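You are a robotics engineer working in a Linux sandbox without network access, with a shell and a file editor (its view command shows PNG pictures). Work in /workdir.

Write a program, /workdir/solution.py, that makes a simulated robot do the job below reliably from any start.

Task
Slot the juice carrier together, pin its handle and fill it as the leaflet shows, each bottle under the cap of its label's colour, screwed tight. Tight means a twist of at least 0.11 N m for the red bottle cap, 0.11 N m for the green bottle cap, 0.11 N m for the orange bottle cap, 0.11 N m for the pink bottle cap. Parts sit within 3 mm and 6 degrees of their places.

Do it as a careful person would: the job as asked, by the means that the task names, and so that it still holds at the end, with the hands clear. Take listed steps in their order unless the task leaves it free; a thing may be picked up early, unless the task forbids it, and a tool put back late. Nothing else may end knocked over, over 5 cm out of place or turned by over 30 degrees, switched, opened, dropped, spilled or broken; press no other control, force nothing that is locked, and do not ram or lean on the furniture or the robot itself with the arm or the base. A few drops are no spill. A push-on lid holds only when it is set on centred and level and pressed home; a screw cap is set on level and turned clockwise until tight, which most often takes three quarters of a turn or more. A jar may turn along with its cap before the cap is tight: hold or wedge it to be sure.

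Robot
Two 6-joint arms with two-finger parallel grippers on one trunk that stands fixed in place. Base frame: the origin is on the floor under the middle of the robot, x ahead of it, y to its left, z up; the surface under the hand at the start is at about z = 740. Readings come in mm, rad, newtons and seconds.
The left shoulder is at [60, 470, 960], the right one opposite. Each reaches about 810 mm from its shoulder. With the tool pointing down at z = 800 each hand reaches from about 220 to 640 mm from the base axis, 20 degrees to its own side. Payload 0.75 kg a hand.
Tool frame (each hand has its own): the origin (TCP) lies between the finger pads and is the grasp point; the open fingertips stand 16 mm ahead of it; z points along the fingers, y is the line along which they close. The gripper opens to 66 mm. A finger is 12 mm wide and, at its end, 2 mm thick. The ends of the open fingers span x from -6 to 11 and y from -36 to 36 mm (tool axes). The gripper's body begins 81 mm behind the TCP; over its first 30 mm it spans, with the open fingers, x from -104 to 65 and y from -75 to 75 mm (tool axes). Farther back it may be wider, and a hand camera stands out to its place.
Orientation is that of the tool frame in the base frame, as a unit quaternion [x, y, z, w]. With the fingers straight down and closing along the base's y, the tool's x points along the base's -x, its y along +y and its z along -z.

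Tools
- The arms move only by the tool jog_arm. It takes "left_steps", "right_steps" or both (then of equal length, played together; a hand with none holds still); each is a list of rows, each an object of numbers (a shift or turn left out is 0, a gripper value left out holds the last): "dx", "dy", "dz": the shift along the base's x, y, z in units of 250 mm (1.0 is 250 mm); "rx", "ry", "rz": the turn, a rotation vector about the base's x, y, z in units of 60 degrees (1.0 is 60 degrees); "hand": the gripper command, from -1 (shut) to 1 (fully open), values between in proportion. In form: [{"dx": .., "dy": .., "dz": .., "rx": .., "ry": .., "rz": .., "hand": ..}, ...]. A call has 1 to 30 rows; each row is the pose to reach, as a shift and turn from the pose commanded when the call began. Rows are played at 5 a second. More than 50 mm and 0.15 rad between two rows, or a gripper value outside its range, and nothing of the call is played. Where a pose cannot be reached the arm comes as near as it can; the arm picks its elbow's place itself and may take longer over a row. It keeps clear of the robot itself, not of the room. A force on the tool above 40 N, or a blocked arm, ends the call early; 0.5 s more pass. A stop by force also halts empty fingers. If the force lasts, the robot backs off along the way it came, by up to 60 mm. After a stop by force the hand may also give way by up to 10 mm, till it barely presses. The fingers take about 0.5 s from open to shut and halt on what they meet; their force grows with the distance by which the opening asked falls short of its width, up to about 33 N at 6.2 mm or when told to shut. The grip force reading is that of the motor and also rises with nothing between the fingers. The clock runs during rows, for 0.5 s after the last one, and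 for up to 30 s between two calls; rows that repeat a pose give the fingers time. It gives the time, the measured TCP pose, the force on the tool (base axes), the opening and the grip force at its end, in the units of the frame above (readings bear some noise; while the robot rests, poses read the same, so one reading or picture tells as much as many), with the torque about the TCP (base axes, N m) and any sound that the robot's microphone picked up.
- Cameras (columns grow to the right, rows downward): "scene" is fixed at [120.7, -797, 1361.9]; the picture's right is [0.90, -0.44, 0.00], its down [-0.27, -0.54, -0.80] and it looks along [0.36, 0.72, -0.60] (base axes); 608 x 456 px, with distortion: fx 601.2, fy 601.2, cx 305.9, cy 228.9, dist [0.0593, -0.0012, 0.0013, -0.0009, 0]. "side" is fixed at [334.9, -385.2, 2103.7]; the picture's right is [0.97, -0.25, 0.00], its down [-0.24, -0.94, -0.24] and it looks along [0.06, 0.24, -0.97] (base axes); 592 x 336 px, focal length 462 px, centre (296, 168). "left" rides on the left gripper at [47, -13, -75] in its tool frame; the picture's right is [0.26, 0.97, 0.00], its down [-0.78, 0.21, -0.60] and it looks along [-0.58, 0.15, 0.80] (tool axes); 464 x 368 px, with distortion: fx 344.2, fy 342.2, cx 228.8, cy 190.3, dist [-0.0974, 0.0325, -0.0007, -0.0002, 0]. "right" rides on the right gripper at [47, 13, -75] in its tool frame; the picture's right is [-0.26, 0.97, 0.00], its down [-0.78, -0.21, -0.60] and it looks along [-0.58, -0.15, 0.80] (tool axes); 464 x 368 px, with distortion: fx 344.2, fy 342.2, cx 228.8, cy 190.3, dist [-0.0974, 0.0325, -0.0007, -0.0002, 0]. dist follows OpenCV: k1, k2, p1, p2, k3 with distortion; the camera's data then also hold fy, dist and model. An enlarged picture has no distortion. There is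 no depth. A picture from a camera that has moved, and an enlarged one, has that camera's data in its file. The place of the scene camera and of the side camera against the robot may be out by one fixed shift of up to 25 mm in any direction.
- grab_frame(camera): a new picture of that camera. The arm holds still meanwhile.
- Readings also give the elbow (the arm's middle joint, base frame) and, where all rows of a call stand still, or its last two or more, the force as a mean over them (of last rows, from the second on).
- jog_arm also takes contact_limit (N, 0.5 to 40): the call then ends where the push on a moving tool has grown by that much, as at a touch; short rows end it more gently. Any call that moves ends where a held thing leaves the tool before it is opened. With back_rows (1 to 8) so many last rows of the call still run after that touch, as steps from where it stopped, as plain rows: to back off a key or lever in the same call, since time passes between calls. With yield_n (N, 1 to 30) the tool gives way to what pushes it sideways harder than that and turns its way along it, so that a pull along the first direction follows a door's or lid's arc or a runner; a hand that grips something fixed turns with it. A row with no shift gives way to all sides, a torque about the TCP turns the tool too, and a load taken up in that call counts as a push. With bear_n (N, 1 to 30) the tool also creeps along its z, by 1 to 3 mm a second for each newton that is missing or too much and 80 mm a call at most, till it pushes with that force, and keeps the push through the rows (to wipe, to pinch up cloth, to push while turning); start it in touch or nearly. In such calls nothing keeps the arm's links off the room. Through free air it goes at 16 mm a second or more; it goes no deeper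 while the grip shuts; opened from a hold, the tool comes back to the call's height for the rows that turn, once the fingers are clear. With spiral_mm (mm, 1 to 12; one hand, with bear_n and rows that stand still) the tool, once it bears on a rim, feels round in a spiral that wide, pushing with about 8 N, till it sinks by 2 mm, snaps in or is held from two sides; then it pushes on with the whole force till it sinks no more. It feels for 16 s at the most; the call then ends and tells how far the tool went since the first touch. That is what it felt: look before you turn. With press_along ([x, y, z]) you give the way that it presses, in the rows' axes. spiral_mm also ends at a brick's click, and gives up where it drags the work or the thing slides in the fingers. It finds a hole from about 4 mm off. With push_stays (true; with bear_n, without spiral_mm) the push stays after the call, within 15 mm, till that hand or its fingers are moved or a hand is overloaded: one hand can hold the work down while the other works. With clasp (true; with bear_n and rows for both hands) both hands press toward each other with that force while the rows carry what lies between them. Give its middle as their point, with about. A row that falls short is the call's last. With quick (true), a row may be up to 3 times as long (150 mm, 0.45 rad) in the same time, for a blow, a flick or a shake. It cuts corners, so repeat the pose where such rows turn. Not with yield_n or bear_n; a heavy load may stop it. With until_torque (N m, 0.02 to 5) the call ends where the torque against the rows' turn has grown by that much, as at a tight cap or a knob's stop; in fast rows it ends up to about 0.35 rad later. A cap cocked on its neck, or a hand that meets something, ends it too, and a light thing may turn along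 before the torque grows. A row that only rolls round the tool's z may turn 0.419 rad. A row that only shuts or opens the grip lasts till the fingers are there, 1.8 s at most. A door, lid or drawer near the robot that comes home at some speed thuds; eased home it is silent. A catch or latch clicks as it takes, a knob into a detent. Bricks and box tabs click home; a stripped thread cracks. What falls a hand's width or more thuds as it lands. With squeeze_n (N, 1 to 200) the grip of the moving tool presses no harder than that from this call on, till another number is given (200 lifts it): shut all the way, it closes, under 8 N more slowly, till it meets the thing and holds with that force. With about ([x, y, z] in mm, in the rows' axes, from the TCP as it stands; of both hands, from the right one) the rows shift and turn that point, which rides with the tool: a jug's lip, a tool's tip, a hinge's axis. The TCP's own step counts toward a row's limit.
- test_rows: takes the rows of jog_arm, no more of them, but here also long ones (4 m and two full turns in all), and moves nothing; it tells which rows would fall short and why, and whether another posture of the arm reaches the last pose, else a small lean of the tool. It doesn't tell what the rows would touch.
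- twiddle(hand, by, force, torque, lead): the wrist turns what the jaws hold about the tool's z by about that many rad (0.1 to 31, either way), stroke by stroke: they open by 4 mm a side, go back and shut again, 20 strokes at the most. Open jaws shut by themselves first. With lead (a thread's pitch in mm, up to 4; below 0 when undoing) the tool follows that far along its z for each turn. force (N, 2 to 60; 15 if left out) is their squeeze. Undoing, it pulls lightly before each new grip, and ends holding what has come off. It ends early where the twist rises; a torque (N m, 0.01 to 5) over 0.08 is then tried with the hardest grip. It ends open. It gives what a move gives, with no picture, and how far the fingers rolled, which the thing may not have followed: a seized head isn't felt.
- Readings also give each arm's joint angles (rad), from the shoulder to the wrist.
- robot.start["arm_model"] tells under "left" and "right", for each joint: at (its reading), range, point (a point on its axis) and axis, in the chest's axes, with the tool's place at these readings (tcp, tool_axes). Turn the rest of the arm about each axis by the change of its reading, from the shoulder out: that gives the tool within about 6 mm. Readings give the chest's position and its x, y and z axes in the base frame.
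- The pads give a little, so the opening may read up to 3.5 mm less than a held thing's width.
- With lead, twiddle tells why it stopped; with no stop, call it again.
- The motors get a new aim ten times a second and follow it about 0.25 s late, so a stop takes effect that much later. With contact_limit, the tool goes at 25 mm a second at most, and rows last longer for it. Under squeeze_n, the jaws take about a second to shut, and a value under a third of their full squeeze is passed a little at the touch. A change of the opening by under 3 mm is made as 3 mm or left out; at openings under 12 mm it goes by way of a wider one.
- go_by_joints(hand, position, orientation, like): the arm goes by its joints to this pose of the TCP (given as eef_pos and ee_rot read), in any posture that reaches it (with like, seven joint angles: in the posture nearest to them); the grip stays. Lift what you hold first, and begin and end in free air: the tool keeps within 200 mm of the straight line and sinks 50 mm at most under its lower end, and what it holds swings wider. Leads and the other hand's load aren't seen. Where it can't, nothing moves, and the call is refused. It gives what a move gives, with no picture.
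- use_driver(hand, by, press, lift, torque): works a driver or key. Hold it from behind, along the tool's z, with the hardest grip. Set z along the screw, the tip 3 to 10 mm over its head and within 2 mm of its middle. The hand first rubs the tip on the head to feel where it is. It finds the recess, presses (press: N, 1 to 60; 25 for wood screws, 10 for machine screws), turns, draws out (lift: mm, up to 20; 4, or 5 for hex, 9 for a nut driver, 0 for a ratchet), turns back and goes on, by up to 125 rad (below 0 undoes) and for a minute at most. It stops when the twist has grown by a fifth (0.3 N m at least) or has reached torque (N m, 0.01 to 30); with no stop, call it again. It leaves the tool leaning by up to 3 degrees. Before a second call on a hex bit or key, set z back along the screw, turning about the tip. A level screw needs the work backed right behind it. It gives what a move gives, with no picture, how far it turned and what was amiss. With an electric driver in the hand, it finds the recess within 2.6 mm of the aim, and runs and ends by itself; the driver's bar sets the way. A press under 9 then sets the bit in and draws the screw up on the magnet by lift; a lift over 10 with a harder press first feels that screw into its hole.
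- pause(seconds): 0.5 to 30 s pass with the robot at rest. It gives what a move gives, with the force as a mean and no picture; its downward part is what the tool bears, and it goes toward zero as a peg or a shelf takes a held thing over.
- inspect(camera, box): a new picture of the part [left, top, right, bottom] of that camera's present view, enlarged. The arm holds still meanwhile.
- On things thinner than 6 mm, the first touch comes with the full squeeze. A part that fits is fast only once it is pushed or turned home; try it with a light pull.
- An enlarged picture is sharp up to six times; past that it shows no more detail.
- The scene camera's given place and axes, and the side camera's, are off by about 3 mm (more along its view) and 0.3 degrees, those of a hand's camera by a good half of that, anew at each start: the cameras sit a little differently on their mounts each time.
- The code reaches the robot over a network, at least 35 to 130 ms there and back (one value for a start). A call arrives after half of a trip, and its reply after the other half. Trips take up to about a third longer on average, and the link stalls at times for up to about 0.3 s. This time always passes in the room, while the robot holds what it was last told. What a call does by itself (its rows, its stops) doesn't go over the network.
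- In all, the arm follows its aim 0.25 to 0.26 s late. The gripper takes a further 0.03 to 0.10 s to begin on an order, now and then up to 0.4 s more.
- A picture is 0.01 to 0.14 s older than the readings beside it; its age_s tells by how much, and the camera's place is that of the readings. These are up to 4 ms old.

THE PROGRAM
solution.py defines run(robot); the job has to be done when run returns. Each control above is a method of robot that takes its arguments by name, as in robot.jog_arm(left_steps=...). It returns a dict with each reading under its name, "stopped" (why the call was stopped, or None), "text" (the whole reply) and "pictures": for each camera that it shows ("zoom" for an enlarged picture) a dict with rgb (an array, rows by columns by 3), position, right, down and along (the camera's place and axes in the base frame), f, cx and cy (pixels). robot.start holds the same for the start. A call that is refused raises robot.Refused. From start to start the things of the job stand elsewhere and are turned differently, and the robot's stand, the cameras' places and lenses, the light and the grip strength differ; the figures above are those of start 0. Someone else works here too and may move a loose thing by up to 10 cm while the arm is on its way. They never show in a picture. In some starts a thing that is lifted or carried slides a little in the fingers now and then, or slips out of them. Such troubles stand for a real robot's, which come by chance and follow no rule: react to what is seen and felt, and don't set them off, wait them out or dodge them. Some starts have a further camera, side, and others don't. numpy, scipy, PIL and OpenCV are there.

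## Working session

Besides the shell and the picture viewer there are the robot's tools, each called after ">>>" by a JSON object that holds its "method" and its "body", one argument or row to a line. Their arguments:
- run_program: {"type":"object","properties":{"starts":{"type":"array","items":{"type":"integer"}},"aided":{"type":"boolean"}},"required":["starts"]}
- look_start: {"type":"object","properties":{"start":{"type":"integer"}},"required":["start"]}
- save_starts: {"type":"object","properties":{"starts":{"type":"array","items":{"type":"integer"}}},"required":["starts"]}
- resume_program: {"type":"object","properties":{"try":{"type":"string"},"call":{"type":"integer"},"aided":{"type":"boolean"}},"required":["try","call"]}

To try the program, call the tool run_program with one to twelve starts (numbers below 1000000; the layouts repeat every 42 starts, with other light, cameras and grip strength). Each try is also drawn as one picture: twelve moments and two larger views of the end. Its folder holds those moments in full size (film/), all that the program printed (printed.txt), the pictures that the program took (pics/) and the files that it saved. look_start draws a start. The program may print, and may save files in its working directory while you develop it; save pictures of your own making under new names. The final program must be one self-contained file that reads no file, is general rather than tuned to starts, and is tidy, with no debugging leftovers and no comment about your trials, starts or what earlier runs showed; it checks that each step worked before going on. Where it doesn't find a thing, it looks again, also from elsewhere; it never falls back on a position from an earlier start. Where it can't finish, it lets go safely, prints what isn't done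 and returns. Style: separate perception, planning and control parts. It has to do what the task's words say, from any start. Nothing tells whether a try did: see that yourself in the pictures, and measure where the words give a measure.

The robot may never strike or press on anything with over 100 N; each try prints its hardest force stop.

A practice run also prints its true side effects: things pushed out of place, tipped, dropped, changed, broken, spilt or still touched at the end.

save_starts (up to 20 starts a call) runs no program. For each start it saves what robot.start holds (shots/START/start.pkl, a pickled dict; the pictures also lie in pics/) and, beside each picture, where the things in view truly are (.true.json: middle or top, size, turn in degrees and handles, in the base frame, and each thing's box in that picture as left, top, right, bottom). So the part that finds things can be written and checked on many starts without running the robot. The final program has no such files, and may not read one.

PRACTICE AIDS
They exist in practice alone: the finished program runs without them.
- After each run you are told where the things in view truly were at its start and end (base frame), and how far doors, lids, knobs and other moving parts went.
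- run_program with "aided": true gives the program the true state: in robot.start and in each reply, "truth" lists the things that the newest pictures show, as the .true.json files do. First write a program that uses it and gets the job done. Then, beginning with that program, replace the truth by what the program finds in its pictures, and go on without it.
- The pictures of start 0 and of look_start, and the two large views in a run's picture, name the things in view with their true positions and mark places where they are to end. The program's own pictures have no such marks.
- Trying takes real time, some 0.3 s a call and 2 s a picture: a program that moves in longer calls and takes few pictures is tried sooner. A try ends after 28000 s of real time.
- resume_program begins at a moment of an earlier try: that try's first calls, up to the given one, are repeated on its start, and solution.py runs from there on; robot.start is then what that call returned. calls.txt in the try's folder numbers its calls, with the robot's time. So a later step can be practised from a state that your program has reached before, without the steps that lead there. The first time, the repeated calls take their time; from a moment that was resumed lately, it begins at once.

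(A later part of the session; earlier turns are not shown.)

```bash
cd /workdir && cat src/d_find.py
```

```text
from c_vision import *
# ======================================================================== perception: finding things

WORK_AREA = ((170, 820), (-600, 420))
# The least share of its edges that a thing has to show.
MATCH = {'floor': .72, 'cross': .65, 'side': .65, 'handle': .65, 'pin': .55, 'bottle': .5, 'cap': .5}


def grid(xs, ys, step, yaws=(0,)):
    """Places (x, y, yaw) all over a rectangle."""
    axes = [np.arange(low, high + .01, step) for low, high in (xs, ys)]
    return np.stack(np.meshgrid(*axes, yaws, indexing='ij'), -1).reshape(-1, 3)


def around(T, reach):
    return [(centre - reach, centre + reach) for centre in T[:2, 3]]


def mirrored(*points):
    return [(x * s, y * t, z) for x, y, z in points for s in (1, -1) for t in (1, -1)]


def both_sides(*points):
    return [(x, y * s, z) for x, y, z in points for s in (1, -1)]


def template(kind, colour=None):
    """Patches of (colour, weight, points) that tell a thing; round things face the camera with their x."""
    return {
        'floor': [('brown', 1, [(26, 0, DECK)] + mirrored((88, 54, DECK), (26, 54, DECK), (66, 25, DECK))),
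                  ('brown', -1, mirrored((118, 30, DECK), (70, 86, DECK), (20, 86, DECK)))],
        'rack': [('red', .6, [(0, 34, 45)] + [(x, y, 52) for x in (-50, 0, 50) for y in (17, 51)]),
                 ('wood', .2, [(x, y, 60) for x in (-26, 26) for y in (-85, -51, -17)]),
                 ('wood', .2, [(x, 85, z) for x, z in ((-50, 80), (50, 80), (0, 90), (0, 135))]),
                 ('red', -.5, [(x, y, 50) for x in (-85, 85) for y in (17, 51)])],
        'bottle': [(colour, 1, [(16, 0, 72), (19, 0, 63), (19, 0, 10)] + both_sides((10, 11, 72), (13, 13, 62))),
                   (colour, -.5, both_sides((0, 28, 30), (0, 28, 65)) + [(32, 0, 0)]),
                   ('vivid', -.7, [(0, 0, BOTTLE_TOP), (13, 0, 89)])],
        'cap': [(colour, 1, [(0, 0, CAP_TOP)] + mirrored((8, 8, CAP_TOP)) + [(15, 0, 6)]),
                (colour, -1.3, both_sides((0, 23, 8), (18, 18, 0), (-17, 17, CAP_TOP)) + [(-24, 0, CAP_TOP)])],
        'pin': [('red', 1, [(0, 0, 8)] + mirrored((3, 3, 10))),
                ('red', -1.3, both_sides((0, 18, 8), (14, 14, 0), (-14, 14, 16)) + [(-20, 0, 16)])],
        'shaft': [('wood', 1, [(x, 0, 8) for x in (24, 16, 20, 28, 32, 35)]),
                  ('wood', -1, both_sides((20, 8, 8), (30, 8, 8)))],
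        'stranger': [('vivid', 1, [(0, 0, z) for z in (50, 10, 30, 70, 85)]),
                     ('vivid', -.3, both_sides((0, 32, 30), (0, 34, 70)))],
    }[kind]


def patch_points(places, points, eye=None):
    """Points of a patch at each of many places; given an eye, the patch faces it."""
    x, y, yaw = places.T[:, :, None]
    if eye is not None:
        yaw = np.arctan2(eye[1] - y, eye[0] - x)
    u, v, z = np.array(points, float).T
    return np.stack(np.broadcast_arrays(x + u * np.cos(yaw) - v * np.sin(yaw),
                                        y + u * np.sin(yaw) + v * np.cos(yaw), TABLE + z), -1)


def votes(views, places, patches, others=(), facing=False, sceptic=.7):
    """How well the colours at each place bear a template out, over the views that show the place."""
    def colours(view, rows, colour, points):
        return view.colour(colour, patch_points(places[rows], points, view.T[:3, 3] if facing else None)).mean(1)

    everywhere, (colour, _, points) = np.arange(len(places)), patches[0]
    hints = sum(colours(view, everywhere, colour, points[:1]) for view in views)
    rows = np.flatnonzero(hints > min(1.2, .2 * len(views)))
    total, count = np.zeros(len(places)), np.full(len(places), sceptic)
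    for view in views:
        first = patch_points(places[rows], points[:1], view.T[:3, 3] if facing else None)[:, 0]
        seen = rows[view.sees(first, others)]
        total[seen] += sum(weight * colours(view, seen, name, patch) for name, weight, patch in patches)
        count[seen] += 1
    return total / count


def peaks(places, scores, least, apart, most):
    """The best places that lie apart from each other, with their scores."""
    found, scores = [], scores.copy()
    while len(found) < most and len(scores) and scores.max() > least:
        best = scores.argmax()
        found.append((places[best], scores[best]))
        scores[np.linalg.norm(places[:, :2] - places[best, :2], axis=1) < apart] = -1
    return found


def solids(things, but=()):
    return [hull for thing in things if thing not in but for hull in thing.hulls()]


def levelled(thing, T):
    """The pose of a thing that stands upright on what it stood on before."""
    return flat(*T[:2, 3], yaw_of(T), thing.T[2, 3])


def resting(thing, T):
    """The pose of a thing that was seen at rest; only a board can rest askew."""
    return T if thing.kind in BOARDS else levelled(thing, T)


def refine(views, thing, others, reach=4.0):
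    """Fits a thing that stands on the table to the edges near it; returns how well it matches."""
    turns = 0 if thing.kind in ROUND else reach * 1.5
    fit = Fit(thing.shape, thing.T, spread([reach, reach, .5], [0, 0, turns]))
    align(views, [fit], others, reach)
    thing.T = levelled(thing, fit.T)
    return fit.match


def best_fitting(views, candidates, others, least):
    """Refines each candidate and gives the one that matches best, or None."""
    matches = [refine(views, thing, others) for thing in candidates]
    return candidates[np.argmax(matches)] if matches and max(matches) > least else None


def nearest_views(views, point, others, count=8):
    """The views that show a point, the sharpest first."""
    return sorted((v for v in views if v.sees(point[None], others)[0]), key=lambda v: -v.scale(point))[:count]


def find_floor(views, area=WORK_AREA, yaws=np.arange(12) * 15 * DEG):
    """Rough pose of the floor by its colour, up to half a turn, or None."""
    places = grid(*area, 10, yaws)
    found = peaks(places, votes(views, places, template('floor'), sceptic=.2), .25, 100, 1)
    return flat(*found[0][0]) if found else None


def fit_floor(view, T):
    """The bare floor, near a pose, as one picture shows it to a camera that may be well out; or None."""
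    shape, fits = SHAPES['floor'], []
    view.doubt = spread(0, 0)
    for rough in (False, True):
        if rough:
            T = find_floor([view], around(T, 110), yaw_of(T) + steps(.25, .08))
            if T is None:
                break
            T = seek([view], shape, T, [steps(24, 4), steps(24, 4), 0, 0, 0, steps(.16, .04)])
        near = T
        for lean in (0, steps(.08, .04)):
            near = seek([view], shape, near, [steps(7.5, 1.5), steps(7.5, 1.5), steps(4, 4), 0, 0, steps(.03, .015)])
            near = seek([view], shape, near, [steps(4.5, 1.5), steps(4.5, 1.5), steps(8, 4), lean, lean, 0])
            fits.append(Fit(shape, near, spread(10, 3)))
            align([view], fits[-1:], reach=4)
            if fits[-1].match > .92:
                return fits[-1]
    return max((fit for fit in fits if fit.match > .6), key=lambda fit: fit.match, default=None)


def label_side(views, T, others):
    """Positive where the floor's bright label is on its -y face, negative where it is on the other."""
    total, count = 0.0, 1.0
    middle = [(x, -68.3, z) for x in np.arange(-24, 37, 4) for z in (5.5, 8, 10.5)]
    ends = [(x * s, -68.3, z) for x in (52, 62, 72, 82) for s in (-1, 1) for z in (5.5, 8, 10.5)]
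    for way, face in ((1, T), (-1, T @ spin(Z * np.pi))):
        for view in views:
            centre = apply(face, middle).mean(0)
            height = -face[:3, 1] @ unit(view.T[:3, 3] - centre) * view.scale(centre) * DECK
            patches = [p[view.sees(p, others)] for p in (apply(face, middle), apply(face, ends))]
            if height > 4 and min(map(len, patches)) > 10:
                label, wood = (np.median(sample(view.image[..., 1], view.pixels(p))) for p in patches)
                weight = min(height / 10, 1)
                total, count = total + weight * way * np.clip((label - wood) / .2 - 1, -1, 1), count + weight
    return total / count


def find_rack(views, others):
    """The rack and its boards in their order, or None."""
    loaded = SHAPES['rack']
    for kind, place in RACK_PLACES:
        loaded = loaded.plus(SHAPES[kind], place)
    places = grid(*WORK_AREA, 12, np.arange(24) * 15 * DEG)
    candidates = []
    for place, _ in peaks(places, votes(views, places, template('rack'), others), .25, 40, 3):
        views = nearest_views(views, np.r_[place[:2], TABLE + 60], others)
        T = seek(views, loaded, flat(*place), [steps(20, 4), steps(20, 4), 0, 0, 0, steps(.2, .04)], others)
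        candidates.append(Thing('rack', T, shape=loaded))
    rack = best_fitting(views, candidates, others, .7)
    return rack and [Thing('rack', rack.T)] + [Thing(kind, rack.T @ place) for kind, place in RACK_PLACES]


def find_leaflet(views, others):
    shape, candidates = SHAPES['leaflet'], []
    for y in (-200, -60, 80, 220):
        T = seek(views, shape, flat(690, y), [steps(150, 10), steps(80, 10), 0, 0, 0, steps(.15, .05)], others)
        T = seek(views, shape, T, [steps(12, 3), steps(12, 3), 0, 0, 0, steps(.04, .02)], others)
        candidates.append(Thing('leaflet', T))
    return best_fitting(views, candidates, others, .6)


def find_table(views, things):
    """The x of the table's front edge and the y of its left edge; where unseen, as far as things stand."""
    corners = np.vstack([apply(thing.T, thing.shape.corners) for thing in things if thing.kind != 'leaflet'])
    (front, _, _), (_, left, _), (x, y, _) = corners.min(0), corners.max(0), np.median(corners, 0)
    edges, others = [], solids(things)
    for axis, places in enumerate([grid((front - 200, front), (y, y), 4),
                                   grid((x, x), (left, left + 200), 4, [-np.pi / 2])]):
        bands = [patch_points(places, [(u, v, 0) for v in np.arange(-200, 201, 40)]) for u in (10, -10)]
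        total, count = 0, 1.0
        for view in views:
            seen = np.all([view.sees(band.reshape(-1, 3), others).reshape(band.shape[:2]) for band in bands], 0)
            inner, outer = (view.colour('plain', band) for band in bands)
            total, count = total + (seen * (inner - outer)).sum(1), count + seen.sum(1)
        score = np.convolve(total / count, np.ones(5) / 5, 'same')
        edges.append(places[score.argmax(), axis] if score.max() > .25 else (front, left)[axis])
    return edges


def find_pin(views, place, others):
    """The pin whose head lies at a place, turned the way that its shaft shows."""
    places = np.c_[np.tile(place[:2], (72, 1)), np.arange(72) * 5 * DEG]
    shaft = votes(views, places, template('shaft'), others)
    candidates = []
    for yaw in places[shaft.argmax(), 2] + np.arange(4) * np.pi / 2:
        T = flat(*place[:2], yaw, TABLE + 8)
        T = seek(views, SHAPES['pin'], T, [steps(4.5, 1.5), steps(4.5, 1.5), 0, 0, 0, steps(.3, .05)], others)
        candidates.append(Thing('pin', T))
    return best_fitting(views, candidates, others, 0)


def find_loose(views, kind, colour, others, area=WORK_AREA):
    """The likeliest bottle, cap or pin that stands on the table within an area, and how sure it is."""
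    places = grid(*area, 4)
    scores = votes(views, places, template(kind, colour), others, True)
    likely = np.flatnonzero(scores > .25)
    for hull in others:
        scores[likely[hull.distance(np.c_[places[likely, :2], np.full(len(likely), TABLE + 8)]) < 7]] = 0
    best = None, 0.0
    for place, score in peaks(places, scores, .25, 25, 3):
        near = nearest_views(views, np.r_[place[:2], TABLE + (70 if kind == 'bottle' else 12)], others, 6)
        thing = find_pin(near, place, others) if kind == 'pin' else Thing(kind, flat(*place), colour)
        sure = score * refine(near, thing, others) if thing and near else 0
        if sure > best[1]:
            best = thing, sure
    return best


def colour_at(views, thing, T, others, sceptic=.01):
    """How well the colours at a place bear a loose thing out."""
    return votes(views, np.r_[T[:2, 3], 0][None], template(thing.kind, thing.colour), others, True, sceptic)[0]


def shows_top(views, cap, T, others):
    """Whether the top of a cap at a pose has the cap's colour."""
    points = apply(T, ring(8, CAP_TOP))
    shares = [view.colour(cap.colour, points[seen]).mean() for view in views if (seen := view.sees(points, others)).any()]
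    note('top colour', *shares)  #dbg
    return max(shares, default=1) > .25


def find_askew(views, board, others):
    """Fits a board that has fallen back into the rack and stands higher at one end, or leans."""
    T = seek(views, board.shape, board.T, [steps(36, 4), steps(4, 4), steps(6, 3) + 4, steps(.2, .1), steps(.24, .06), 0],
             others)
    T = seek(views, board.shape, T, [steps(4, 2), steps(2, 2), steps(4, 2), steps(.08, .04), steps(.04, .02),
                                     steps(.03, .03)], others)
    fit = Fit(board.shape, T, spread(2.5, 2))
    align(views, [fit], others, 3)
    return fit


def locate(views, thing, others, reaches=(4.5, 16)):
    """Fits a thing near where it was last seen, seeking farther only while it matches badly."""
    leans = 1.2 if thing.kind in BOARDS or thing.kind in ROUND and not thing.loose else .3
    doubt = spread([3, 3, 1.2], [leans, leans if thing.kind in ROUND else .3, 0 if thing.kind in ROUND else 2])
    best = None
    for reach in reaches:
        T = thing.T
        for span in [span for span in (reach, 16, 4.5) if span <= reach][reach in (16, 4.5):]:
            step, turn = max(span / 14, min(span / 3, 3)), 0 if thing.kind in ROUND else min(span / 100, .7)
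            turns = steps(turn, step / 90) if reach > 5 else 0
            T = seek(views, thing.shape, T, [steps(span, step), steps(span, step), 0, 0, 0, turns], others)
        fit = Fit(thing.shape, T, doubt)
        align(views, [fit], others, 3)
        if best is None or fit.match > best.match + .04:
            best = fit
        if best.match > MATCH[thing.kind] + (.2 if thing.kind in BOARDS else .15):
            return best
    return max(best, find_askew(views, thing, others), key=lambda fit: fit.match) if thing.kind in BOARDS else best


def find_strangers(views, things):
    """Other upright things, which only have to be kept clear of."""
    places, others = grid(*WORK_AREA, 6), solids(things)
    points = np.c_[places[:, :2], np.full(len(places), TABLE + 12)]
    places = places[np.min([hull.distance(points) for hull in others], 0) > 30]
    scores = votes(views, places, template('stranger'), others, facing=True, sceptic=1.2)
    return [Thing('stranger', flat(*place)) for place, _ in peaks(places, scores, .62, 55, 8)]
```

```bash
cd /workdir && sed -n 1,400p src/e_plan.py
```

```text
from d_find import *
# ======================================================================== planning

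PAD = 2.0               # tool x of the middle of the finger pads
TIP = 16.0              # tool z of the fingertips
APPROACH = 45.0         # length of the last straight stretch to a grasp
ROOM = 5.0              # what the hand keeps between itself and loose things
BLOCKED = 4.0           # cost of having to move a loose thing out of the way
FOREARM = 38.0          # radius of the forearm
THICKNESS = {'cross': 6, 'side': 6, 'handle': 6, 'pin': 16, 'bottle': 26, 'cap': 30}


class Scene:
    """What stands on the table, as last seen."""

    def __init__(self, things, front, left):
        self.things, self.front, self.left = things, front, left
        # Only as far as the things of the job stand is the table known to be bare.
        self.right = min(thing.T[1, 3] for thing in things if thing.kind not in ('stranger', 'leaflet')) - 20
        self.carrier = things[0]
        self.cargo, self.pinned = [], []

    def only(self, things):
        """The same table with other things on it."""
        scene = copy.copy(self)
        scene.things = things
        return scene

    def on_table(self, area):
        """The part of an area that is on the table."""
        return np.clip(area[0], self.front - 20, None), np.clip(area[1], self.right - 100, self.left)

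    def all(self, *kinds):
        return [thing for thing in self.things if thing.kind in kinds]

    def fixed(self, but=()):
        return solids([thing for thing in self.things if not thing.loose], but)

    def loose(self, but=()):
        return [thing for thing in self.things if thing.loose and thing not in but]

    def solids(self, but=()):
        return solids(self.things, but)

    def screens(self, but=()):
        """The solids that hide what is behind them."""
        return solids(self.things, list(but) + self.all('stand'))

    def move_carrier(self, T):
        for thing in self.cargo:
            thing.T = T @ inv(self.carrier.T) @ thing.T
        self.carrier.T = T

    def move(self, thing, T):
        if thing is self.carrier:
            self.move_carrier(T)
        thing.T = T

    def load(self, thing):
        """Notes that a thing is now in the carrier and goes where that goes."""
        thing.loose = False
        self.cargo.append(thing)

    def unload(self, thing):
        thing.loose = thing.kind in LOOSE
        self.cargo = [other for other in self.cargo if other is not thing]

    def build_in(self, thing, place):
        """Makes a thing that is home a part of the carrier."""
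        self.things.remove(thing)
        self.cargo.remove(thing)
        self.carrier.shape = self.carrier.shape.plus(thing.shape, place)

    def pins_left(self):
        return [pin for pin in self.all('pin') if pin not in self.pinned]

    def first(self, kind, colour=None):
        return next(thing for thing in self.things if (thing.kind, thing.colour) == (kind, colour))


def clearance(parts, poses, obstacles, enough=20.0):
    """Least distance from obstacles of solids that ride at each of the poses, up to enough."""
    shape, poses = poses.shape[:-2], poses.reshape(-1, 4, 4)
    R, p = poses[:, :3, :3], poses[:, :3, 3]
    least = np.full(len(poses), float(enough))
    for part in parts:
        centres = R @ part.centre + p
        for obstacle in obstacles:
            near = np.flatnonzero((obstacle.distance(centres) < part.radius + enough) & (least > -3))
            if not len(near):
                continue
            normals = obstacle.planes[:, :3] @ R[near]
            offsets = (p[near] @ obstacle.planes[:, :3].T + obstacle.planes[:, 3])[..., None]
            close = (normals @ part.corners.T + offsets).min(2).max(1) < least[near]
            near, normals, offsets = near[close], normals[close], offsets[close]
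            edges = (normals @ part.points.T + offsets).max(1).min(1) - part.growth
            corners = part.distance((obstacle.corners - p[near, None]) @ R[near]).min(1) - obstacle.growth
            least[near] = np.minimum(least[near], np.minimum(edges, corners))
    return least.reshape(shape)


def height_of(parts, poses):
    """How far the lowest corner of the solids is above the table."""
    return np.min([(poses[..., 2, :3] @ part.corners.T).min(-1) - part.growth for part in parts], 0) \
        + poses[..., 2, 3] - TABLE


def risk(chain, poses, width, fixed, loose):
    """Cost of having the gripper at each pose: strain, narrow gaps, and loose things in the way."""
    parts = gripper(width)
    cost = np.where(height_of(parts, poses) > 1, chain.strain(poses), np.inf)
    ok = np.isfinite(cost)
    room, elbow_room = clearance(parts, poses[ok], fixed, 12), clearance(parts, poses[ok], loose, 15)
    forearm = chain.forearm(poses[ok])
    low = forearm[..., 2].min(0) < TABLE + DECK + HANDLE_TOP + FOREARM + 10
    for hull in fixed if low.any() else []:
        room[low] = np.minimum(room[low], hull.distance(forearm[:, low]).min(0) - FOREARM)
    cost[ok] += np.where(room > -1, 2 * np.exp(-room / 2.5), np.inf)
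    cost[ok] += BLOCKED * np.exp((ROOM - elbow_room).clip(None, 0) / 2.5)
    return cost


def in_the_way(sweeps, things):
    """The things that the hand comes too near to; a sweep is an opening of the fingers and a row of tool poses."""
    return [thing for thing in things
            if any(clearance(gripper(width), poses, thing.hulls(), ROOM).min() < ROOM for width, poses in sweeps)]


def swept_by(sweeps):
    return [hull.moved(T) for width, poses in sweeps for hull in gripper(width) for T in poses[::max(2, len(poses) // 4)]]


def grip_at(point, tilt, flip, beyond, azimuth=0.0):
    """Tool pose, in a thing's frame, with the pads on a point and the fingertips somewhat beyond it."""
    return shift(point) @ pointing(azimuth, tilt * DEG, flip * np.pi) @ shift(-PAD, 0, beyond - TIP)


def grips(kind, far=True):
    """The ways to hold a kind of thing, and their costs; the far ones only serve to bring it nearer.

    The fingers close along the thing's y.  A pin whose head cannot be reached so is taken by its shaft or its ends.
    """
    points, tilts, beyond = {
        'cross': ([(s, 0, WALL - 9) for s in (-26, 26)], (0, 10, 20, 30, 40), 9),
        'side': ([(s, 0, WALL - 7) for s in (-32, -25, -18)], (0, 15, 25, 30, 35, 40), 7),
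        'handle': ([(s, 0, HANDLE_TOP - 9) for s in (-22, 0)], (0, 15, 30, 45), 12),
        'pin': ([(0, 0, 2)], (-30, -15, 0, 15, 30), 5),
        'bottle': ([(0, 0, BOTTLE_TOP - 7)], (0, 12, 20, 28, 36, 45), 6),
        'cap': ([(0, 0, 10)], (0, 12, 20, 28, 36), 5)}[kind]
    options = [(*option, beyond, 0, 0) for option in itertools.product(points, tilts, (0, 1))]
    steep = {'pin': (-50, -45, -40, 40, 45, 50), 'bottle': (55, 60), 'cap': (41, 46, 50)}.get(kind, ())
    options += [(points[0], tilt, 0, beyond, 0, 0) for tilt in steep if far]
    if kind == 'pin':
        options += [((PIN_SHAFT, 0, .5), tilt, 0, 3.5, 0, 1) for tilt in steep[:3]]
        options += [((PIN_SHAFT / 2, 0, 1), tilt, 0, 3.5, way * np.pi / 2, 1.2)
                    for way in (-1, 1) for tilt in (28, *steep[3:])]
    return (np.array([grip_at(*option[:-1]) for option in options]),
            np.array([(tilt / 42) ** 2 + (point[0] / 70) ** 2 + .15 * flip + extra
                      for point, tilt, flip, *_, extra in options]))


def pads_of(grips):
    """Where the pads bear on a thing."""
    return (grips @ [PAD, 0, TIP - 4, 1])[..., :3]


def span_of(kind, grip):
    """How far apart a thing keeps the fingers in a grip."""
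    if kind == 'pin' and abs(grip[0, 1]) > .7:
        return PIN_HEAD + PIN_SHAFT
    return 6 if kind == 'pin' and pads_of(grip)[0] > PIN_SHAFT / 2 + 4 else THICKNESS[kind]


def likenesses(kind):
    """The turns about its upright axis that leave a thing the same."""
    count = 16 if kind in ROUND else 1 if kind == 'pin' else 2
    return np.array([spin(Z * 2 * np.pi * k / count) for k in range(count)])


class Berth:
    """Where a thing is to go and the way there.

    Stations are (distance, pose of the thing against its goal), from the goal outward.
    The thing may be let go at the first few of them.  Nearer than the mouth, it may touch.
    Where not every grip will do, the holds are those that will, and their costs.
    """

    def __init__(self, goals, stations, stops=1, mouth=0.0, costs=0.0, holds=None):
        self.goals, self.costs = np.reshape(goals, (-1, 4, 4)), np.ravel(costs)
        self.distances, self.offsets = np.array([d for d, _ in stations]), np.array([T for _, T in stations])
        self.stops, self.mouth, self.holds = stops, mouth, holds

    @staticmethod
    def from_above(goals, heights, **options):
        return Berth(goals, [(height, shift(0, 0, height)) for height in heights], **options)

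    def offset(self, distance):
        k = np.clip(np.searchsorted(self.distances, distance) - 1, 0, len(self.distances) - 2)
        near, far = self.distances[k:k + 2]
        return between(self.offsets[k], self.offsets[k + 1], (distance - near) / (far - near))


def berth_for(kind, host, place):
    """The berth of a part at its place in the carrier, or of a cap on its bottle; these keep off the handle."""
    goal = host @ place
    if kind == 'pin':
        goal = goal @ shift(-PIN_SHORT, 0, 0) @ rolled(place, PIN_ROLL)
        stations = [(distance, shift(-distance, 0, 0)) for distance in (0, 7, 14, 23)]
        return Berth(goal, stations, mouth=PIN_SHAFT - PIN_SHORT, holds=(PIN_GRIP[None], np.zeros(1)))
    mouth = 8 if kind in ('cross', 'cap') else WALL
    if kind in ROUND:
        stations = [(height, shift(0, 0, height)) for height in (0, mouth / 2, mouth, mouth + 8)]
        stations.append((mouth + 20, shift(-12, 0, mouth + 20)))
        return Berth(goal, stations, mouth=mouth, holds=grips(kind, far=False))
    heights = {'side': (0, 6, 12, 17, 30, 45)}.get(kind, (0, mouth / 2, mouth)) + (mouth + 13,)
    return Berth.from_above(goal, heights, stops=4 if kind == 'side' else 1, mouth=mouth)


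Transfer = collections.namedtuple('Transfer', 'cost side grip likeness opening lean goal turn short sweeps')


def approaches(kind, span):
    """Openings of the fingers round a thing, leans of the hand, and their costs.

    A lean, which is a rotation vector, keeps the hand off the thing's neighbours or lets it reach farther.
    """
    plain = [(span + play, np.zeros(3), cost) for play, cost in ((16, 0), (10, .15), (6, .4))]
    leans = {('side', 6): [(12, 6 * X, .7)],
             ('pin', 16): [(28, 12 * X, .8), (28, 24 * X, 1.4), (32, 15 * Z, .7), (34, 28 * Z, 1.2), (34, 36 * Z, 2.2)],
             ('pin', 6): [(20, 15 * Z, .7), (24, 30 * Z, 1.2), (28, 42 * Z, 1.8)],
             ('pin', PIN_HEAD + PIN_SHAFT): [(span + 14, 9 * Z, .9)],
             ('bottle', span): [(span + 12, 8 * Z, .3)], ('cap', span): [(span + 12, 8 * Z, .3)]}.get((kind, span), [])
    return plain + [(width, way * lean * DEG, cost) for width, lean, cost in leans for way in (-1, 1)]


def leant(kind, grips, lean):
    """Grips with the hand leant about the upper edge of a side board, or about the spot where it takes a thing."""
    pivots = pads_of(grips) * X * (kind == 'pin') + Z * (WALL - 10) * (kind == 'side')
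    grips = spin(lean) @ grips
    grips[..., :3, 3] += pivots - pivots @ rot(lean).T + Z * 7 * abs(lean[0]) * (kind == 'pin')
    return grips


def pick_path(tools):
    return np.array([tools @ shift(0, 0, -back) for back in (0, 15, 30, APPROACH)] + [shift(0, 0, 25) @ tools])


def pick_costs(scene, chain, thing, holds):
    """For each likeness of a thing and each grip: the cost of taking it, and the approach for that."""
    frames, chain = (thing.T @ likenesses(thing.kind))[:, None], chain.stretched() if thing.loose else chain
    fixed, loose = scene.fixed([thing]), solids(scene.loose([thing]))
    spans = np.array([span_of(thing.kind, hold) for hold in holds])
    least, ways = np.zeros((len(frames), len(holds))), np.zeros((len(frames), len(holds)), int)
    for span in set(spans):
        costs = [risk(chain, pick_path(frames @ leant(thing.kind, holds[spans == span], lean)), width, fixed, loose)
                 .max(0) + extra for width, lean, extra in approaches(thing.kind, span)]
        least[:, spans == span], ways[:, spans == span] = np.min(costs, 0), np.argmin(costs, 0)
    return least, ways


def ease(scene, chains, thing):
    """The least cost of taking a thing."""
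    holds, costs = grips(thing.kind)
    return min((pick_costs(scene, chain, thing, holds)[0] + costs).min() for chain in chains.values())


def plan_transfer(scene, chains, thing, berth, held=None):
    """The best way to take a thing to a berth in one grip, which may be one that holds it already; or None."""
    holds, hold_costs = berth.holds or grips(thing.kind) if held is None else (held[None], np.zeros(1))
    turns = likenesses(thing.kind)
    stations = (berth.goals[:, None] @ berth.offsets[:, None, None] @ turns).reshape(len(berth.offsets), -1, 4, 4)
    goal_costs = np.repeat(berth.costs + np.zeros(len(berth.goals)), len(turns))
    fixed, loose = scene.fixed([thing]), scene.loose([thing])
    best = None
    for side, chain in chains.items():
        picks, ways = pick_costs(scene, chain, thing, holds) if held is None else np.zeros((2, 1, 1), int)
        for g in np.argsort(picks.min(0) + hold_costs):
            k = picks[:, g].argmin()
            if not picks[k, g] + hold_costs[g] < (best.cost if best else np.inf):
                break
            path, span = stations @ holds[g], span_of(thing.kind, holds[g])
            carrying, release = risk(chain, path, span, fixed, solids(loose)), span + 6
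            costs = np.maximum(np.maximum.accumulate(carrying[::-1])[::-1][:berth.stops],
                               risk(chain, pick_path(path[:berth.stops])[:3], release, fixed, solids(loose)).max(0))
            costs = costs + .05 * berth.distances[:berth.stops, None] + goal_costs
            stop, j = np.unravel_index(costs.argmin(), costs.shape)
            cost = picks[k, g] + hold_costs[g] + costs[stop, j]
            if cost < (best.cost if best else np.inf):
                opening, lean, _ = approaches(thing.kind, span)[ways[k, g]]
                tool = thing.T @ turns[k] @ leant(thing.kind, holds[g], lean)
                sweeps = [(opening, pick_path(tool)), (release, path[stop:, j]), (release, pick_path(path[stop, j]))]
                best = Transfer(cost, side, holds[g], turns[k], opening, lean, berth.goals[j // len(turns)],
                                turns[j % len(turns)], berth.distances[stop], sweeps)
    return best


def free_places(scene, thing, keep_out, sweeps):
    """Places (x, y, yaw) on bare parts of the table for a loose thing, its poses there, and the room to spare."""
    is_pin = thing.kind == 'pin'
    yaws = np.arange(12 if is_pin else 1) * 30 * DEG
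    places = grid((scene.front + 40, 700), (scene.right, scene.left - 45), 14, yaws)
    poses = np.array([flat(*place, TABLE + 8 * is_pin) for place in places])
    middles = (poses @ [12 * is_pin, 0, 0, 1])[:, :3] * [1, 1, 0]
    room = np.full(len(places), np.inf)
    for hulls, spare in [(keep_out, 10)] + [(other.hulls(), 18) for other in scene.things if other is not thing]:
        for hull in hulls:
            tall = 18 * (hull.corners[:, 2].max() > TABLE + 45) + 10 * (thing.kind == 'bottle')
            for z in (10, 45):
                room = np.minimum(room, hull.distance(middles + (TABLE + z) * Z) - 20 - spare - tall)
    for hull in swept_by(sweeps):
        for z in np.arange(10, thing.shape.corners[:, 2].max() + 15, 20):
            room = np.minimum(room, hull.distance(middles + (TABLE + z) * Z) - 38)
    return places[room > 0], poses[room > 0], room[room > 0]


def plan_parking(scene, chains, thing, takers, keep_out=(), sweeps=(), grip=None, count=10):
    """A berth on bare parts of the table from where one of the takers can fetch a thing with ease."""
    places, poses, room = free_places(scene, thing, keep_out, sweeps)
    (holds, hold_costs), turns = grips(thing.kind), likenesses(thing.kind)[::2]
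    fixed, loose, width = scene.fixed([thing]), solids(scene.loose([thing])), THICKNESS[thing.kind] + 10
    fetches = poses[:, None] @ turns @ (holds[4] if grip is None else grip)
    taking = np.min([chains[side].strain(fetches).min(1) for side in takers], 0)
    brink = np.minimum(places[:, 0] - scene.front, scene.left - places[:, 1]) - 40
    costs = taking + np.exp(-room / 20) + np.linalg.norm(poses[:, :3, 3] - thing.T[:3, 3], axis=1) / 600
    costs += (1.2 if thing.kind == 'bottle' else .5) * np.exp(-brink / 30)
    rows = np.flatnonzero(np.isfinite(costs))
    giving = []
    for chain in chains.values():
        picks = pick_costs(scene, chain, thing, holds)[0].min(0) + hold_costs
        for g in np.flatnonzero(np.isfinite(picks)):
            giving += [(chain, hold, picks[g], picks[g] + chain.strain(poses[rows] @ hold)) for hold in turns @ holds[g]]
    if not giving or not len(rows):
        return None
    guesses = np.array([guess for *_, guess in giving])
    order = np.argsort(costs[rows] + guesses.min(0))[:400]
    rows, choices = rows[order], guesses.argmin(0)[order]
    costs = costs[rows] - taking[rows]
    costs += np.min([risk(chains[side], fetches[rows], width, fixed + list(keep_out), loose).min(1) for side in takers], 0)
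    for choice in set(choices):
        chain, hold, pick, _ = giving[choice]
        path = pick_path(poses[rows[choices == choice]] @ hold)
        costs[choices == choice] += pick + risk(chain, path, width, fixed, loose).max(0)
    found = peaks(places[rows], 1 / costs, 0, 20, count)
    goals = [flat(*place, poses[0, 2, 3]) for place, _ in found]
    return goals and Berth.from_above(goals, (0, 15, 35), costs=[.5 / score for _, score in found])


Reach = collections.namedtuple('Reach', 'cost side choice sweeps')


def plan_reach(scene, chains, paths, widths, costs, but=()):
    """The best of several ways, each a row of tool poses with the fingers that wide, and its arm; or None."""
    fixed, loose, best = scene.fixed(but), scene.loose(but), None
    for side, chain in chains.items():
        totals = costs + np.max([risk(chain, paths[:, k], width, fixed, solids(loose))
                                 for k, width in enumerate(widths)], 0)
        if totals.min() < (best.cost if best else np.inf):
            best = Reach(totals.min(), side, totals.argmin(), [(max(widths), paths[totals.argmin()])])
    return best


def tap_paths(board):
    """Ways to bring the shut fingertips down on the higher end of a board."""
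    x = 26 * np.sign(board.T[2, 0] + 1e-9) * (board.kind == 'cross' or abs(board.T[2, 0]) > DEG)
    top = apply(board.T, [x, 0, HANDLE_TOP if board.kind == 'handle' else WALL])
    options = list(itertools.product((-1, 1), (0, 15, 30), (0, 1)))
    tools = np.array([grip_at(top, tilt, flip, 0, yaw_of(board.T) + way * np.pi / 2) for way, tilt, flip in options])
    return (np.array([[shift(0, 0, height) @ tool for height in (40, 15, 0)] for tool in tools]),
            np.array([(tilt / 25) ** 2 for _, tilt, _ in options]))


# ------------------------------------------------------------------------ pins

PIN_SHORT = 13.0        # how far a pin still sticks out when the hand lets it go
PIN_CAUGHT = 5.0        # how much more of it may do so if the handle holds it up
PIN_ROLL = 19 * DEG     # the roll that keeps the fingers clear of the boards meanwhile
PIN_GRIP = grip_at((-2, 0, 3), 10, 0, 5)
PIN_SPAN = 2 * FORK_Y + PIN_HEAD        # over the fork and the head of a pin that is home
SQUEEZES = [(20, 0), (30, 0), (42, 0), (30, 1), (42, 1)]       # tilt and flip of the tool


def rolled(place, angle):
    """A roll of a pin that leans the hand on it away from the middle of the carrier."""
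    return spin(X * np.sign(place[0, 3]) * angle)


def squeezing(place, choice, middle, above):
    """Tool pose against the carrier with the fingers astride fork and pin, their tips above its axis."""
    tilt, flip = SQUEEZES[choice]
    return grip_at((place[0, 3], middle, PIN_Z), tilt, flip, -above, np.pi * (place[0, 3] > 0))


def squeeze_paths(place):
    """Ways to squeeze a pin home, against the carrier: paths, widths and costs."""
    paths = [[squeezing(place, choice, middle, above) for middle, above in ((-18, APPROACH), (-18, 20), (-18, 0), (-10, 4))]
             for choice in range(len(SQUEEZES))]
    return np.array(paths), (66, 66, 66, 52), np.array([(tilt / 45) ** 2 + .15 * flip for tilt, flip in SQUEEZES])


def square_paths(place):
```

```bash
cd /workdir && sed -n 401,745p src/e_plan.py
```

```text
    """The way to roll a pin that is home by its head, against the carrier: paths, widths and costs."""
    path = [place @ rolled(place, roll) @ grip_at((-2, 0, 5), 10, 0, 3) @ shift(0, 0, -back)
            for roll, back in ((PIN_ROLL, APPROACH), (PIN_ROLL, 15), (PIN_ROLL, 0), (2 * DEG, 0), (2 * DEG, 20))]
    return np.array([path]), (24, 24, 24, 17, 17), np.zeros(1)


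# ------------------------------------------------------------------------ caps

Stroke = collections.namedtuple('Stroke', 'cost side rim top start sweep')
CAP_SET = BOTTLE_TOP - 8        # height of a cap's rim above its bottle's foot when it is set on
CAP_DOWN = BOTTLE_TOP - 10.5    # and when it is screwed down
THREAD = 2.75 / (2 * np.pi)     # mm that it sinks per rad
RIM_OPENING, TOP_OPENING = 37.0, 22.0


def rim_grip(tilt, flip):
    return grip_at((0, 0, 8), tilt, flip, 8)


def top_grip(tilt, flip):
    """The lower corners of the fingertips on a cap's top."""
    return grip_at((4, 0, CAP_TOP + 6 * np.sin(tilt * DEG)), tilt, flip, 0)


def rocked(grip, angle):
    """A grip on a cap's top with its left fingertip raised and its right one lowered."""
    return shift(0, 0, CAP_TOP) @ spin(X * angle) @ shift(0, 0, -CAP_TOP) @ grip


def plan_strokes(scene, chains, bottle, cap):
    """The grips and the clockwise sweep with which a cap is best screwed down in its cell, or None."""
    step = 5 * DEG
    yaws = np.arange(72) * -step
    frames = np.array([flat(*bottle.T[:2, 3], yaw, bottle.T[2, 3] + CAP_DOWN) for yaw in yaws])
    fixed, loose = scene.fixed([bottle, cap]), solids(scene.loose([bottle, cap]))
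    best = None
    for side, tilt, flip in itertools.product(chains, (16, 22, 28, 34), (0, 1)):
        tools = frames @ rim_grip(tilt, flip)
        costs = np.maximum(risk(chains[side], tools, RIM_OPENING, fixed, loose),
                           chains[side].strain(tools @ shift(0, 0, -APPROACH)))
        rolls = chains[side].solve(tools)[:, 5]
        for length in range(4, 15):
            windows = (np.arange(72)[:, None] + np.arange(length + 1)) % 72
            total = costs[windows].max(1) + 12 / length + (tilt / 35) ** 2 + .2 * flip
            total[~(np.ptp(rolls[windows], axis=1) < 2.5)] = np.inf
            if total.min() < (best.cost if best else np.inf):
                best = Stroke(total.min(), side, rim_grip(tilt, flip), top_grip(tilt, flip), yaws[total.argmin()],
                              length * step)
    return best


# ------------------------------------------------------------------------ where to work

def job_cost(scene, chains, sites, options):
    """For each site, the least cost of a job; an option is (side, tool poses against the carrier, cost)."""
    best = np.full(len(sites), np.inf)
    corners = np.vstack([hull.corners for hull in PALM])
    walls = [thing.hulls()[0] for thing in scene.all('stand', 'leaflet')]
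    for side, tools, cost in sorted(options, key=lambda option: option[2]):
        rows = np.flatnonzero(best > cost + .05)
        costs = cost + chains[side].strain(sites[rows, None] @ tools).max(1)
        rows, costs = rows[costs < best[rows]], costs[costs < best[rows]]
        points = np.vstack([apply(T, corners) for T in tools]) @ sites[rows, :3, :3].swapaxes(1, 2)
        room = np.min([wall.distance(points + sites[rows, None, :3, 3]).min(1) for wall in walls], 0)
        best[rows] = np.minimum(best[rows], costs + np.where(room > 4, 2 * np.exp(-room / 8), np.inf))
    return best


def board_options(scene, chains, board, place):
    holds, costs = grips(board.kind)
    berth = berth_for(board.kind, np.eye(4), place)
    options = []
    for side, chain in chains.items():
        picks = pick_costs(scene, chain, board, holds)[0].min(0) + costs
        options += [(side, berth.goals[0] @ turn @ berth.offsets[[0, -1]] @ holds[g], picks[g] - picks.min())
                    for g in np.argsort(picks)[:10] if np.isfinite(picks[g]) for turn in likenesses(board.kind)]
    return options


def fetching(scene, chains, side, thing):
    """Cost of getting a thing into one hand, to which the other one may have to pass it."""
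    grip = PIN_GRIP if thing.kind == 'pin' else grips(thing.kind)[0][6]
    tools = pick_path(thing.T @ likenesses(thing.kind) @ grip)
    if not thing.loose or np.isfinite(chains[side].strain(tools).max(0)).any():
        return 0.0
    return .8 if plan_parking(scene, chains, thing, [side], grip=grip, count=1) else 3.0


def path_options(paths, _, costs):
    return [(side, path, cost - costs.min()) for side in SIDES for path, cost in zip(paths, costs)]


def pin_options(scene, chains, place):
    """The three jobs at a pin: starting it, squeezing it home, and rolling it square."""
    berth = berth_for('pin', np.eye(4), place)
    jobs = [[(side, berth.goals[0] @ berth.offsets[[0, -1]] @ PIN_GRIP,
              min(fetching(scene, chains, side, pin) for pin in scene.pins_left())) for side in SIDES]]
    return jobs + [path_options(*squeeze_paths(place)), path_options(*square_paths(place))]


def cell_options(scene, chains, colour):
    """The job at a cell: the ends of a stroke on its cap."""
    options = []
    for side in chains:
        handed = sum(fetching(scene, chains, side, scene.first(kind, colour)) for kind in ROUND)
        for tilt, flip in itertools.product((22, 34), (0, 1)):
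            ends = [CELLS[colour] @ flat(0, 0, yaw * DEG, CAP_SET + up) @ rim_grip(tilt, flip)
                    for yaw, up in ((-24, 0), (24, 0), (0, 60))]
            options.append((side, np.array(ends), handed + (tilt - 22) / 25 + .2 * flip))
    return options


def jobs_ahead(scene, chains):
    """What is left to do at the carrier, in groups of jobs that are done at one site."""
    boards, groups = scene.all(*BOARDS), []
    if boards:
        things, jobs = [thing for thing in scene.things if not thing.loose], []
        for board, (_, place) in zip(boards, BOARD_PLACES[-len(boards):]):
            if board not in scene.cargo:
                jobs.append(board_options(scene.only(things), chains, board, place))
            things.remove(board)
        groups.append(jobs)
    groups += [pin_options(scene, chains, place) for place in PIN_PLACES[len(scene.pinned):]]
    filling = [cell_options(scene, chains, colour) for colour in CELLS]
    return groups + [filling + [path_options(*square_paths(place)) for place in PIN_PLACES]]


def footprint(margin):
    return [block((-102 - margin, 102 + margin), (-68 - margin, 68 + margin), (0, 60), 12)]


def site_room(scene, sites):
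    """Distance of the carrier at each site from the things that have to stay and from the table's edges."""
    corners = footprint(0)[0].corners @ sites[..., :3, :3].swapaxes(-1, -2) + sites[..., None, :3, 3]
    edges = np.minimum(corners[..., 0].min(-1) - scene.front, scene.left - corners[..., 1].max(-1))
    return np.minimum(edges, clearance(footprint(0), sites, solids(scene.all('rack', 'leaflet', 'stranger')), 30))


def crowding(scene, sites, margin):
    """For each loose thing, at which sites it would be in the way."""
    return {thing: clearance(footprint(0), sites, thing.hulls(), 80) < (margin if thing.kind == 'bottle' else 10)
            for thing in scene.loose()}


def trapped(scene, chains, site):
    """The loose things that would be hard to take beside the finished carrier at a site."""
    bare = scene.only(scene.all('rack', 'leaflet', 'stranger', 'stand'))
    beside = scene.only(bare.things + [Thing('carrier', site)])
    near = [thing for thing in scene.loose() if clearance(footprint(0), site, thing.hulls(), 90) < 90
            or min(np.linalg.norm((thing.T[:3, 3] - chain.shoulder)[:2]) for chain in chains.values()) > 650]
    return [thing for thing in near if ease(beside, chains, thing) > ease(bare, chains, thing) + 1.2]


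def rank_sites(scene, chains, now, later, margin, leave=False, count=8):
    """Some sites for the carrier, the best first; the present one is among them unless it has to be left.

    The jobs of now have to be within reach.  Each group of later jobs had better be, or it costs another move.
    """
    here = scene.carrier.T
    places = grid((scene.front + 75, 560), (-260, 200), 16, yaw_of(here) + np.arange(24) * 15 * DEG)
    sites = np.array([flat(*place) for place in places])
    sites = np.concatenate([[here], sites[site_room(scene, sites) > 13]])
    costs = np.zeros(len(sites))
    for options in now:
        costs += job_cost(scene, chains, sites, options)
        sites, costs = sites[np.isfinite(costs)], costs[np.isfinite(costs)]
    for group in later:
        extra = np.minimum(sum(job_cost(scene, chains, sites, options) for options in group), 99)
        costs += np.minimum(extra - extra.min(initial=.6 * len(group)), 1.5)
    shifts = np.linalg.norm(sites[:, :3, 3] - here[:3, 3], axis=1)
    turns = np.abs(wrap(np.arctan2(sites[:, 1, 0], sites[:, 0, 0]) - yaw_of(here)))
    moves = 1.3 + shifts / 250 + turns / 1.5 + .7 * sum(crowding(scene, sites, margin).values())
    costs += np.where(shifts + turns > 1e-6, moves, 0)
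    ranking = []
    for k in np.argsort(costs):
        if len(ranking) < count and not any(alike(sites[k], site, 30, 20) for site, _ in ranking + [(here, 0)] * leave):
            ranking.append((sites[k], costs[k]))
    stuck = {thing: .7 if np.isfinite(ease(scene, chains, thing)) else 5 for thing in scene.loose()}
    ranking.sort(key=lambda entry: entry[1] + sum(stuck[thing] for thing in trapped(scene, chains, entry[0])))
    return [site for site, _ in ranking]


Drag = collections.namedtuple('Drag', 'cost side grip opening sites blockers sweeps')


def carrier_grips(scene):
    """Grips on the handle once that is in, or else on a fork: poses against the carrier, costs, and opening."""
    if scene.all('handle'):
        options = list(itertools.product((-FORK_X, FORK_X), range(4), (0, 20, 35, 48), (0, 1)))
        holds = np.array([grip_at((x, 0, FORK_TOP - 11), tilt, flip, 9, k * np.pi / 2) for x, k, tilt, flip in options])
        costs, width = np.array([(tilt / 50) ** 2 + .2 * (k % 2) + .15 * flip for _, k, tilt, flip in options]), 38
    else:
        holds, costs = grips('handle')
        holds, costs = np.concatenate(HANDLE_PLACE @ likenesses('handle')[:, None] @ holds), np.tile(costs, 2)
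        width = 20
    room = clearance(gripper(width), pick_path(scene.carrier.T @ holds)[:4], solids([scene.carrier] + scene.cargo))
    return holds[room.min(0) > 1], costs[room.min(0) > 1], width


def drag_ways(here, site):
    """Ways over the table from one site to another, each as poses at most 12 mm and 6 degrees apart."""
    start = np.r_[here[:2, 3], yaw_of(here)]
    change = np.r_[site[:2, 3] - here[:2, 3], wrap(yaw_of(site) - yaw_of(here))]
    detours = [(0, 0)] + [(r * np.cos(a), r * np.sin(a)) for r in (35, 70) for a in np.arange(8) * np.pi / 4]
    for (first, last), detour in itertools.product(((.5, .5), (0, 0), (1, 1), (.2, .8)), detours):
        vias = [start + np.r_[change[:2] * share + detour, change[2] * turned]
                for share, turned in ((first, .5 * (first == .5)), (last, 1 - .5 * (first == .5)))]
        corners = [start] + vias + [start + change]
        legs = [np.linspace(a, b, int(np.ceil(np.abs((b - a) / [9, 9, .1]).max())) + 1)[1:]
                for a, b in zip(corners, corners[1:])]
        yield np.array([flat(*place) for place in np.vstack([[start]] + legs)])


def plan_drag(scene, chains, site, margin):
    """A drag of the carrier to a site, or as far towards it as one grip goes; None where there is no way."""
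    holds, hold_costs, width = carrier_grips(scene)
    ways = []
    for sites in drag_ways(scene.carrier.T, site):
        room = site_room(scene, sites)
        if (room > np.minimum(room[0] - 1 + np.arange(len(sites)), 9)).all():
            passing, ending = crowding(scene, sites, 14), crowding(scene, site, margin)
            blockers = [thing for thing in passing if passing[thing].any() or ending[thing]]
            ways.append((len(sites) / 25 + .7 * len(blockers), sites, blockers))
    best = None
    fixed, loose = scene.fixed([scene.carrier] + scene.cargo), scene.loose()
    for way_cost, sites, blockers in sorted(ways, key=lambda way: way[0])[:4 * bool(len(holds))]:
        rest = [thing for thing in loose if thing not in blockers]
        for side, chain in chains.items():
            tools = sites[:, None] @ holds
            costs = risk(chain, tools, width, fixed, solids(rest))
            costs[0] = risk(chain, pick_path(tools[0]), width, fixed, solids(rest)).max(0)
            costs[1:][~(np.abs(np.diff(chain.solve(tools), axis=0)).max(-1) < .5)] = np.inf
            undone = 1 - np.arange(len(sites)) / max(len(sites) - 1, 1)
            costs = np.maximum.accumulate(costs) + hold_costs + way_cost + (2 * (undone > 0) + 6 * undone)[:, None]
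            costs[:min(4, len(sites) - 1)] = np.inf
            end, g = np.unravel_index(costs.argmin(), costs.shape)
            if costs[end, g] < (best.cost if best else np.inf):
                sweeps = [(width, pick_path(tools[0, g])), (width, tools[:end + 1, g])]
                best = Drag(costs[end, g], side, holds[g], width, sites[:end + 1], blockers + in_the_way(sweeps, rest), sweeps)
    return best


# ------------------------------------------------------------------------ routes and viewpoints

def raised(chain, q, height):
    """Joints along a straight way of the tool upward, and towards the shoulder if need be."""
    T = chain.tool(q)
    inward = unit((chain.shoulder - T[:3, 3]) * [1, 1, 0])
    shares = np.linspace(0, 1, height // 36 + 2)
    for back in (0, 20, 45, 80):
        tools = np.array([shift(share * (Z * height + inward * back)) @ T for share in shares])
        if np.isfinite(chain.strain(tools[-1])) and np.abs(chain.solve(tools) - q).max() < 1.2:
            return list(chain.solve(tools))
    return [q, q - [0, height / np.linalg.norm((T[:3, 3] - chain.shoulder)[:2]), 0, 0, 0, 0]]


def joint_line(chain, a, b, step):
    """Joint angles from a (left out) to b, with the tool moving by about a step or less between them."""
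    sweep = np.abs(b - a) @ [450, 450, 400, 150, 200, 100]
    tools = [chain.tool(q) for q in np.linspace(a, b, int(sweep / 150) + 2)]
    longest = max(max(gap(A, B), 260 * np.linalg.norm(untwist(inv(A) @ B)[3:])) for A, B in zip(tools, tools[1:]))
    return np.linspace(a, b, int(longest * (len(tools) - 1) / step) + 2)[1:]


def plan_route(chain, start, end, parts, obstacles, rest):
    """Corners, in joint angles, of a way that keeps the solids of the hand clear; None if there is none."""
    lifts = [(0, 0), (30, 30), (70, 0), (0, 70), (70, 70), (130, 50), (50, 130), (130, 130), (200, 120), (120, 200)]
    ways = [(a, [], b) for a, b in lifts]
    ways += [(h, raised(chain, (start + end) / 2, 2 * h)[-1:], h) for h in (50, 110)]
    ways += [(h, [rest], h) for h in (0, 70, 150)]
    best, best_slack = None, -12
    for up, vias, down in ways:
        corners = [start]
        for q in raised(chain, start, up) + vias + raised(chain, end, down)[::-1]:
            if np.abs(q - corners[-1]).max() > 1e-6:
                corners.append(q)
        line = [start] + [q for a, b in zip(corners, corners[1:]) for q in joint_line(chain, a, b, 14)]
        poses = np.array([chain.tool(q) for q in line])
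        room = np.minimum(clearance(parts, poses, obstacles, 22), height_of(parts, poses))
        travel = np.r_[0, np.cumsum(np.linalg.norm(np.diff(poses[:, :3, 3], axis=0), axis=1))]
        need = np.minimum(np.minimum(room[0] + .15 * travel, room[-1] + .15 * (travel[-1] - travel)) - 1.5, 20)
        slack = (room - need).min()
        if slack >= 0:
            return corners[1:]
        if slack > best_slack and room.min() > min(room[0], room[-1], 5) - 2:
            best, best_slack = corners[1:], slack
    return best


def viewpoints(chain, target, distances, obstacles):
    """Tool poses, well within reach and clear of things, from which the hand's camera sees a point; their strain."""
    outward = np.arctan2(*(target - chain.shoulder)[1::-1])
    poses = np.array([chain.looking_at(target, outward + azimuth * DEG, tilt * DEG, distance, roll * DEG)
                      for azimuth in range(-100, 101, 20) for tilt in (-30, -12, 6, 24, 42)
                      for distance in distances for roll in (-45, 0, 45)])
    poses = poses[(chain.strain(poses) < .9) & (height_of(gripper(66), poses) > 45)]
    poses = poses[clearance(gripper(66), poses, obstacles, 35) >= 35]
    return poses, chain.strain(poses)


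def plan_view(chain, target, points, radius, obstacles, sights=()):
    """The tool pose from which most of the points are seen, across the lines of sight that there are already."""
    poses, strain = viewpoints(chain, target, max(3.2 * radius, 200) * np.array([1, 1.35, 1.8]), obstacles)
    eyes = (poses @ chain.mount)[:, :3, 3]
    near = [hull for hull in obstacles if 0 < hull.distance(target) < 450]
    worth = np.exp(-.4 * strain) * np.linalg.norm(eyes - target, axis=1) ** -.4
    for sight in sights:
        worth *= .25 + np.linalg.norm(np.cross(unit(target - eyes), sight), axis=1)
    best, best_worth = None, 0
    for k in np.argsort(-worth)[:120]:
        if worth[k] > best_worth:
            seen = worth[k] * np.mean(~hidden(points, eyes[k], near)) ** 1.5
            if seen > best_worth:
                best, best_worth = poses[k], seen
    return best


def plan_calibration(chain, target, count):
    """Joint angles, as unlike each other as can be, from which the hand's camera sees a point from well above."""
    poses, _ = viewpoints(chain, target, (290, 360, 430), [])
    poses = poses[(height_of(gripper(66), poses) > 185) & (poses[:, 0, 3] < 560)]
    joints, chosen = chain.solve(poses), []
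    apart = -np.linalg.norm(joints - joints.mean(0), axis=1)
    while len(chosen) < min(count, len(joints)):
        chosen.append(joints[apart.argmax()])
        apart = np.min([np.linalg.norm((joints - q) * [2, 2, 1.5, 1, 1, .5], axis=1) for q in chosen], 0)
    return chosen


def takers_of(scene, chains, thing, berth):
    """The arms that reach a berth."""
    holds = (berth.holds or grips(thing.kind))[0]
    tools = (berth.goals[0] @ berth.offsets[[0, -1], None] @ likenesses(thing.kind))[:, :, None] @ holds
    costs = {side: risk(chain, tools, THICKNESS[thing.kind], scene.fixed([thing]), []).max(0).min()
             for side, chain in chains.items()}
    return [side for side in chains if costs[side] < min(costs.values()) + 1]


def plan_rest(chain, eyes):
    """Joint angles of the folded arm that least hide the table from the fixed cameras."""
    points = np.c_[grid((250, 600), (-350, 300), 50)[:, :2], np.full(8 * 14, TABLE + 20)]
    postures = [np.array([waist, -.75, 2.26, 0, 1.41, 0]) for waist in (.4, 0, .8, -.5, 1.2, -1)]
    covered = [sum(hidden(points, eye, arm_solids(chain, q, 66)).sum() for eye in eyes) + 2 * k
               for k, q in enumerate(postures)]
    return postures[np.argmin(covered)]
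```

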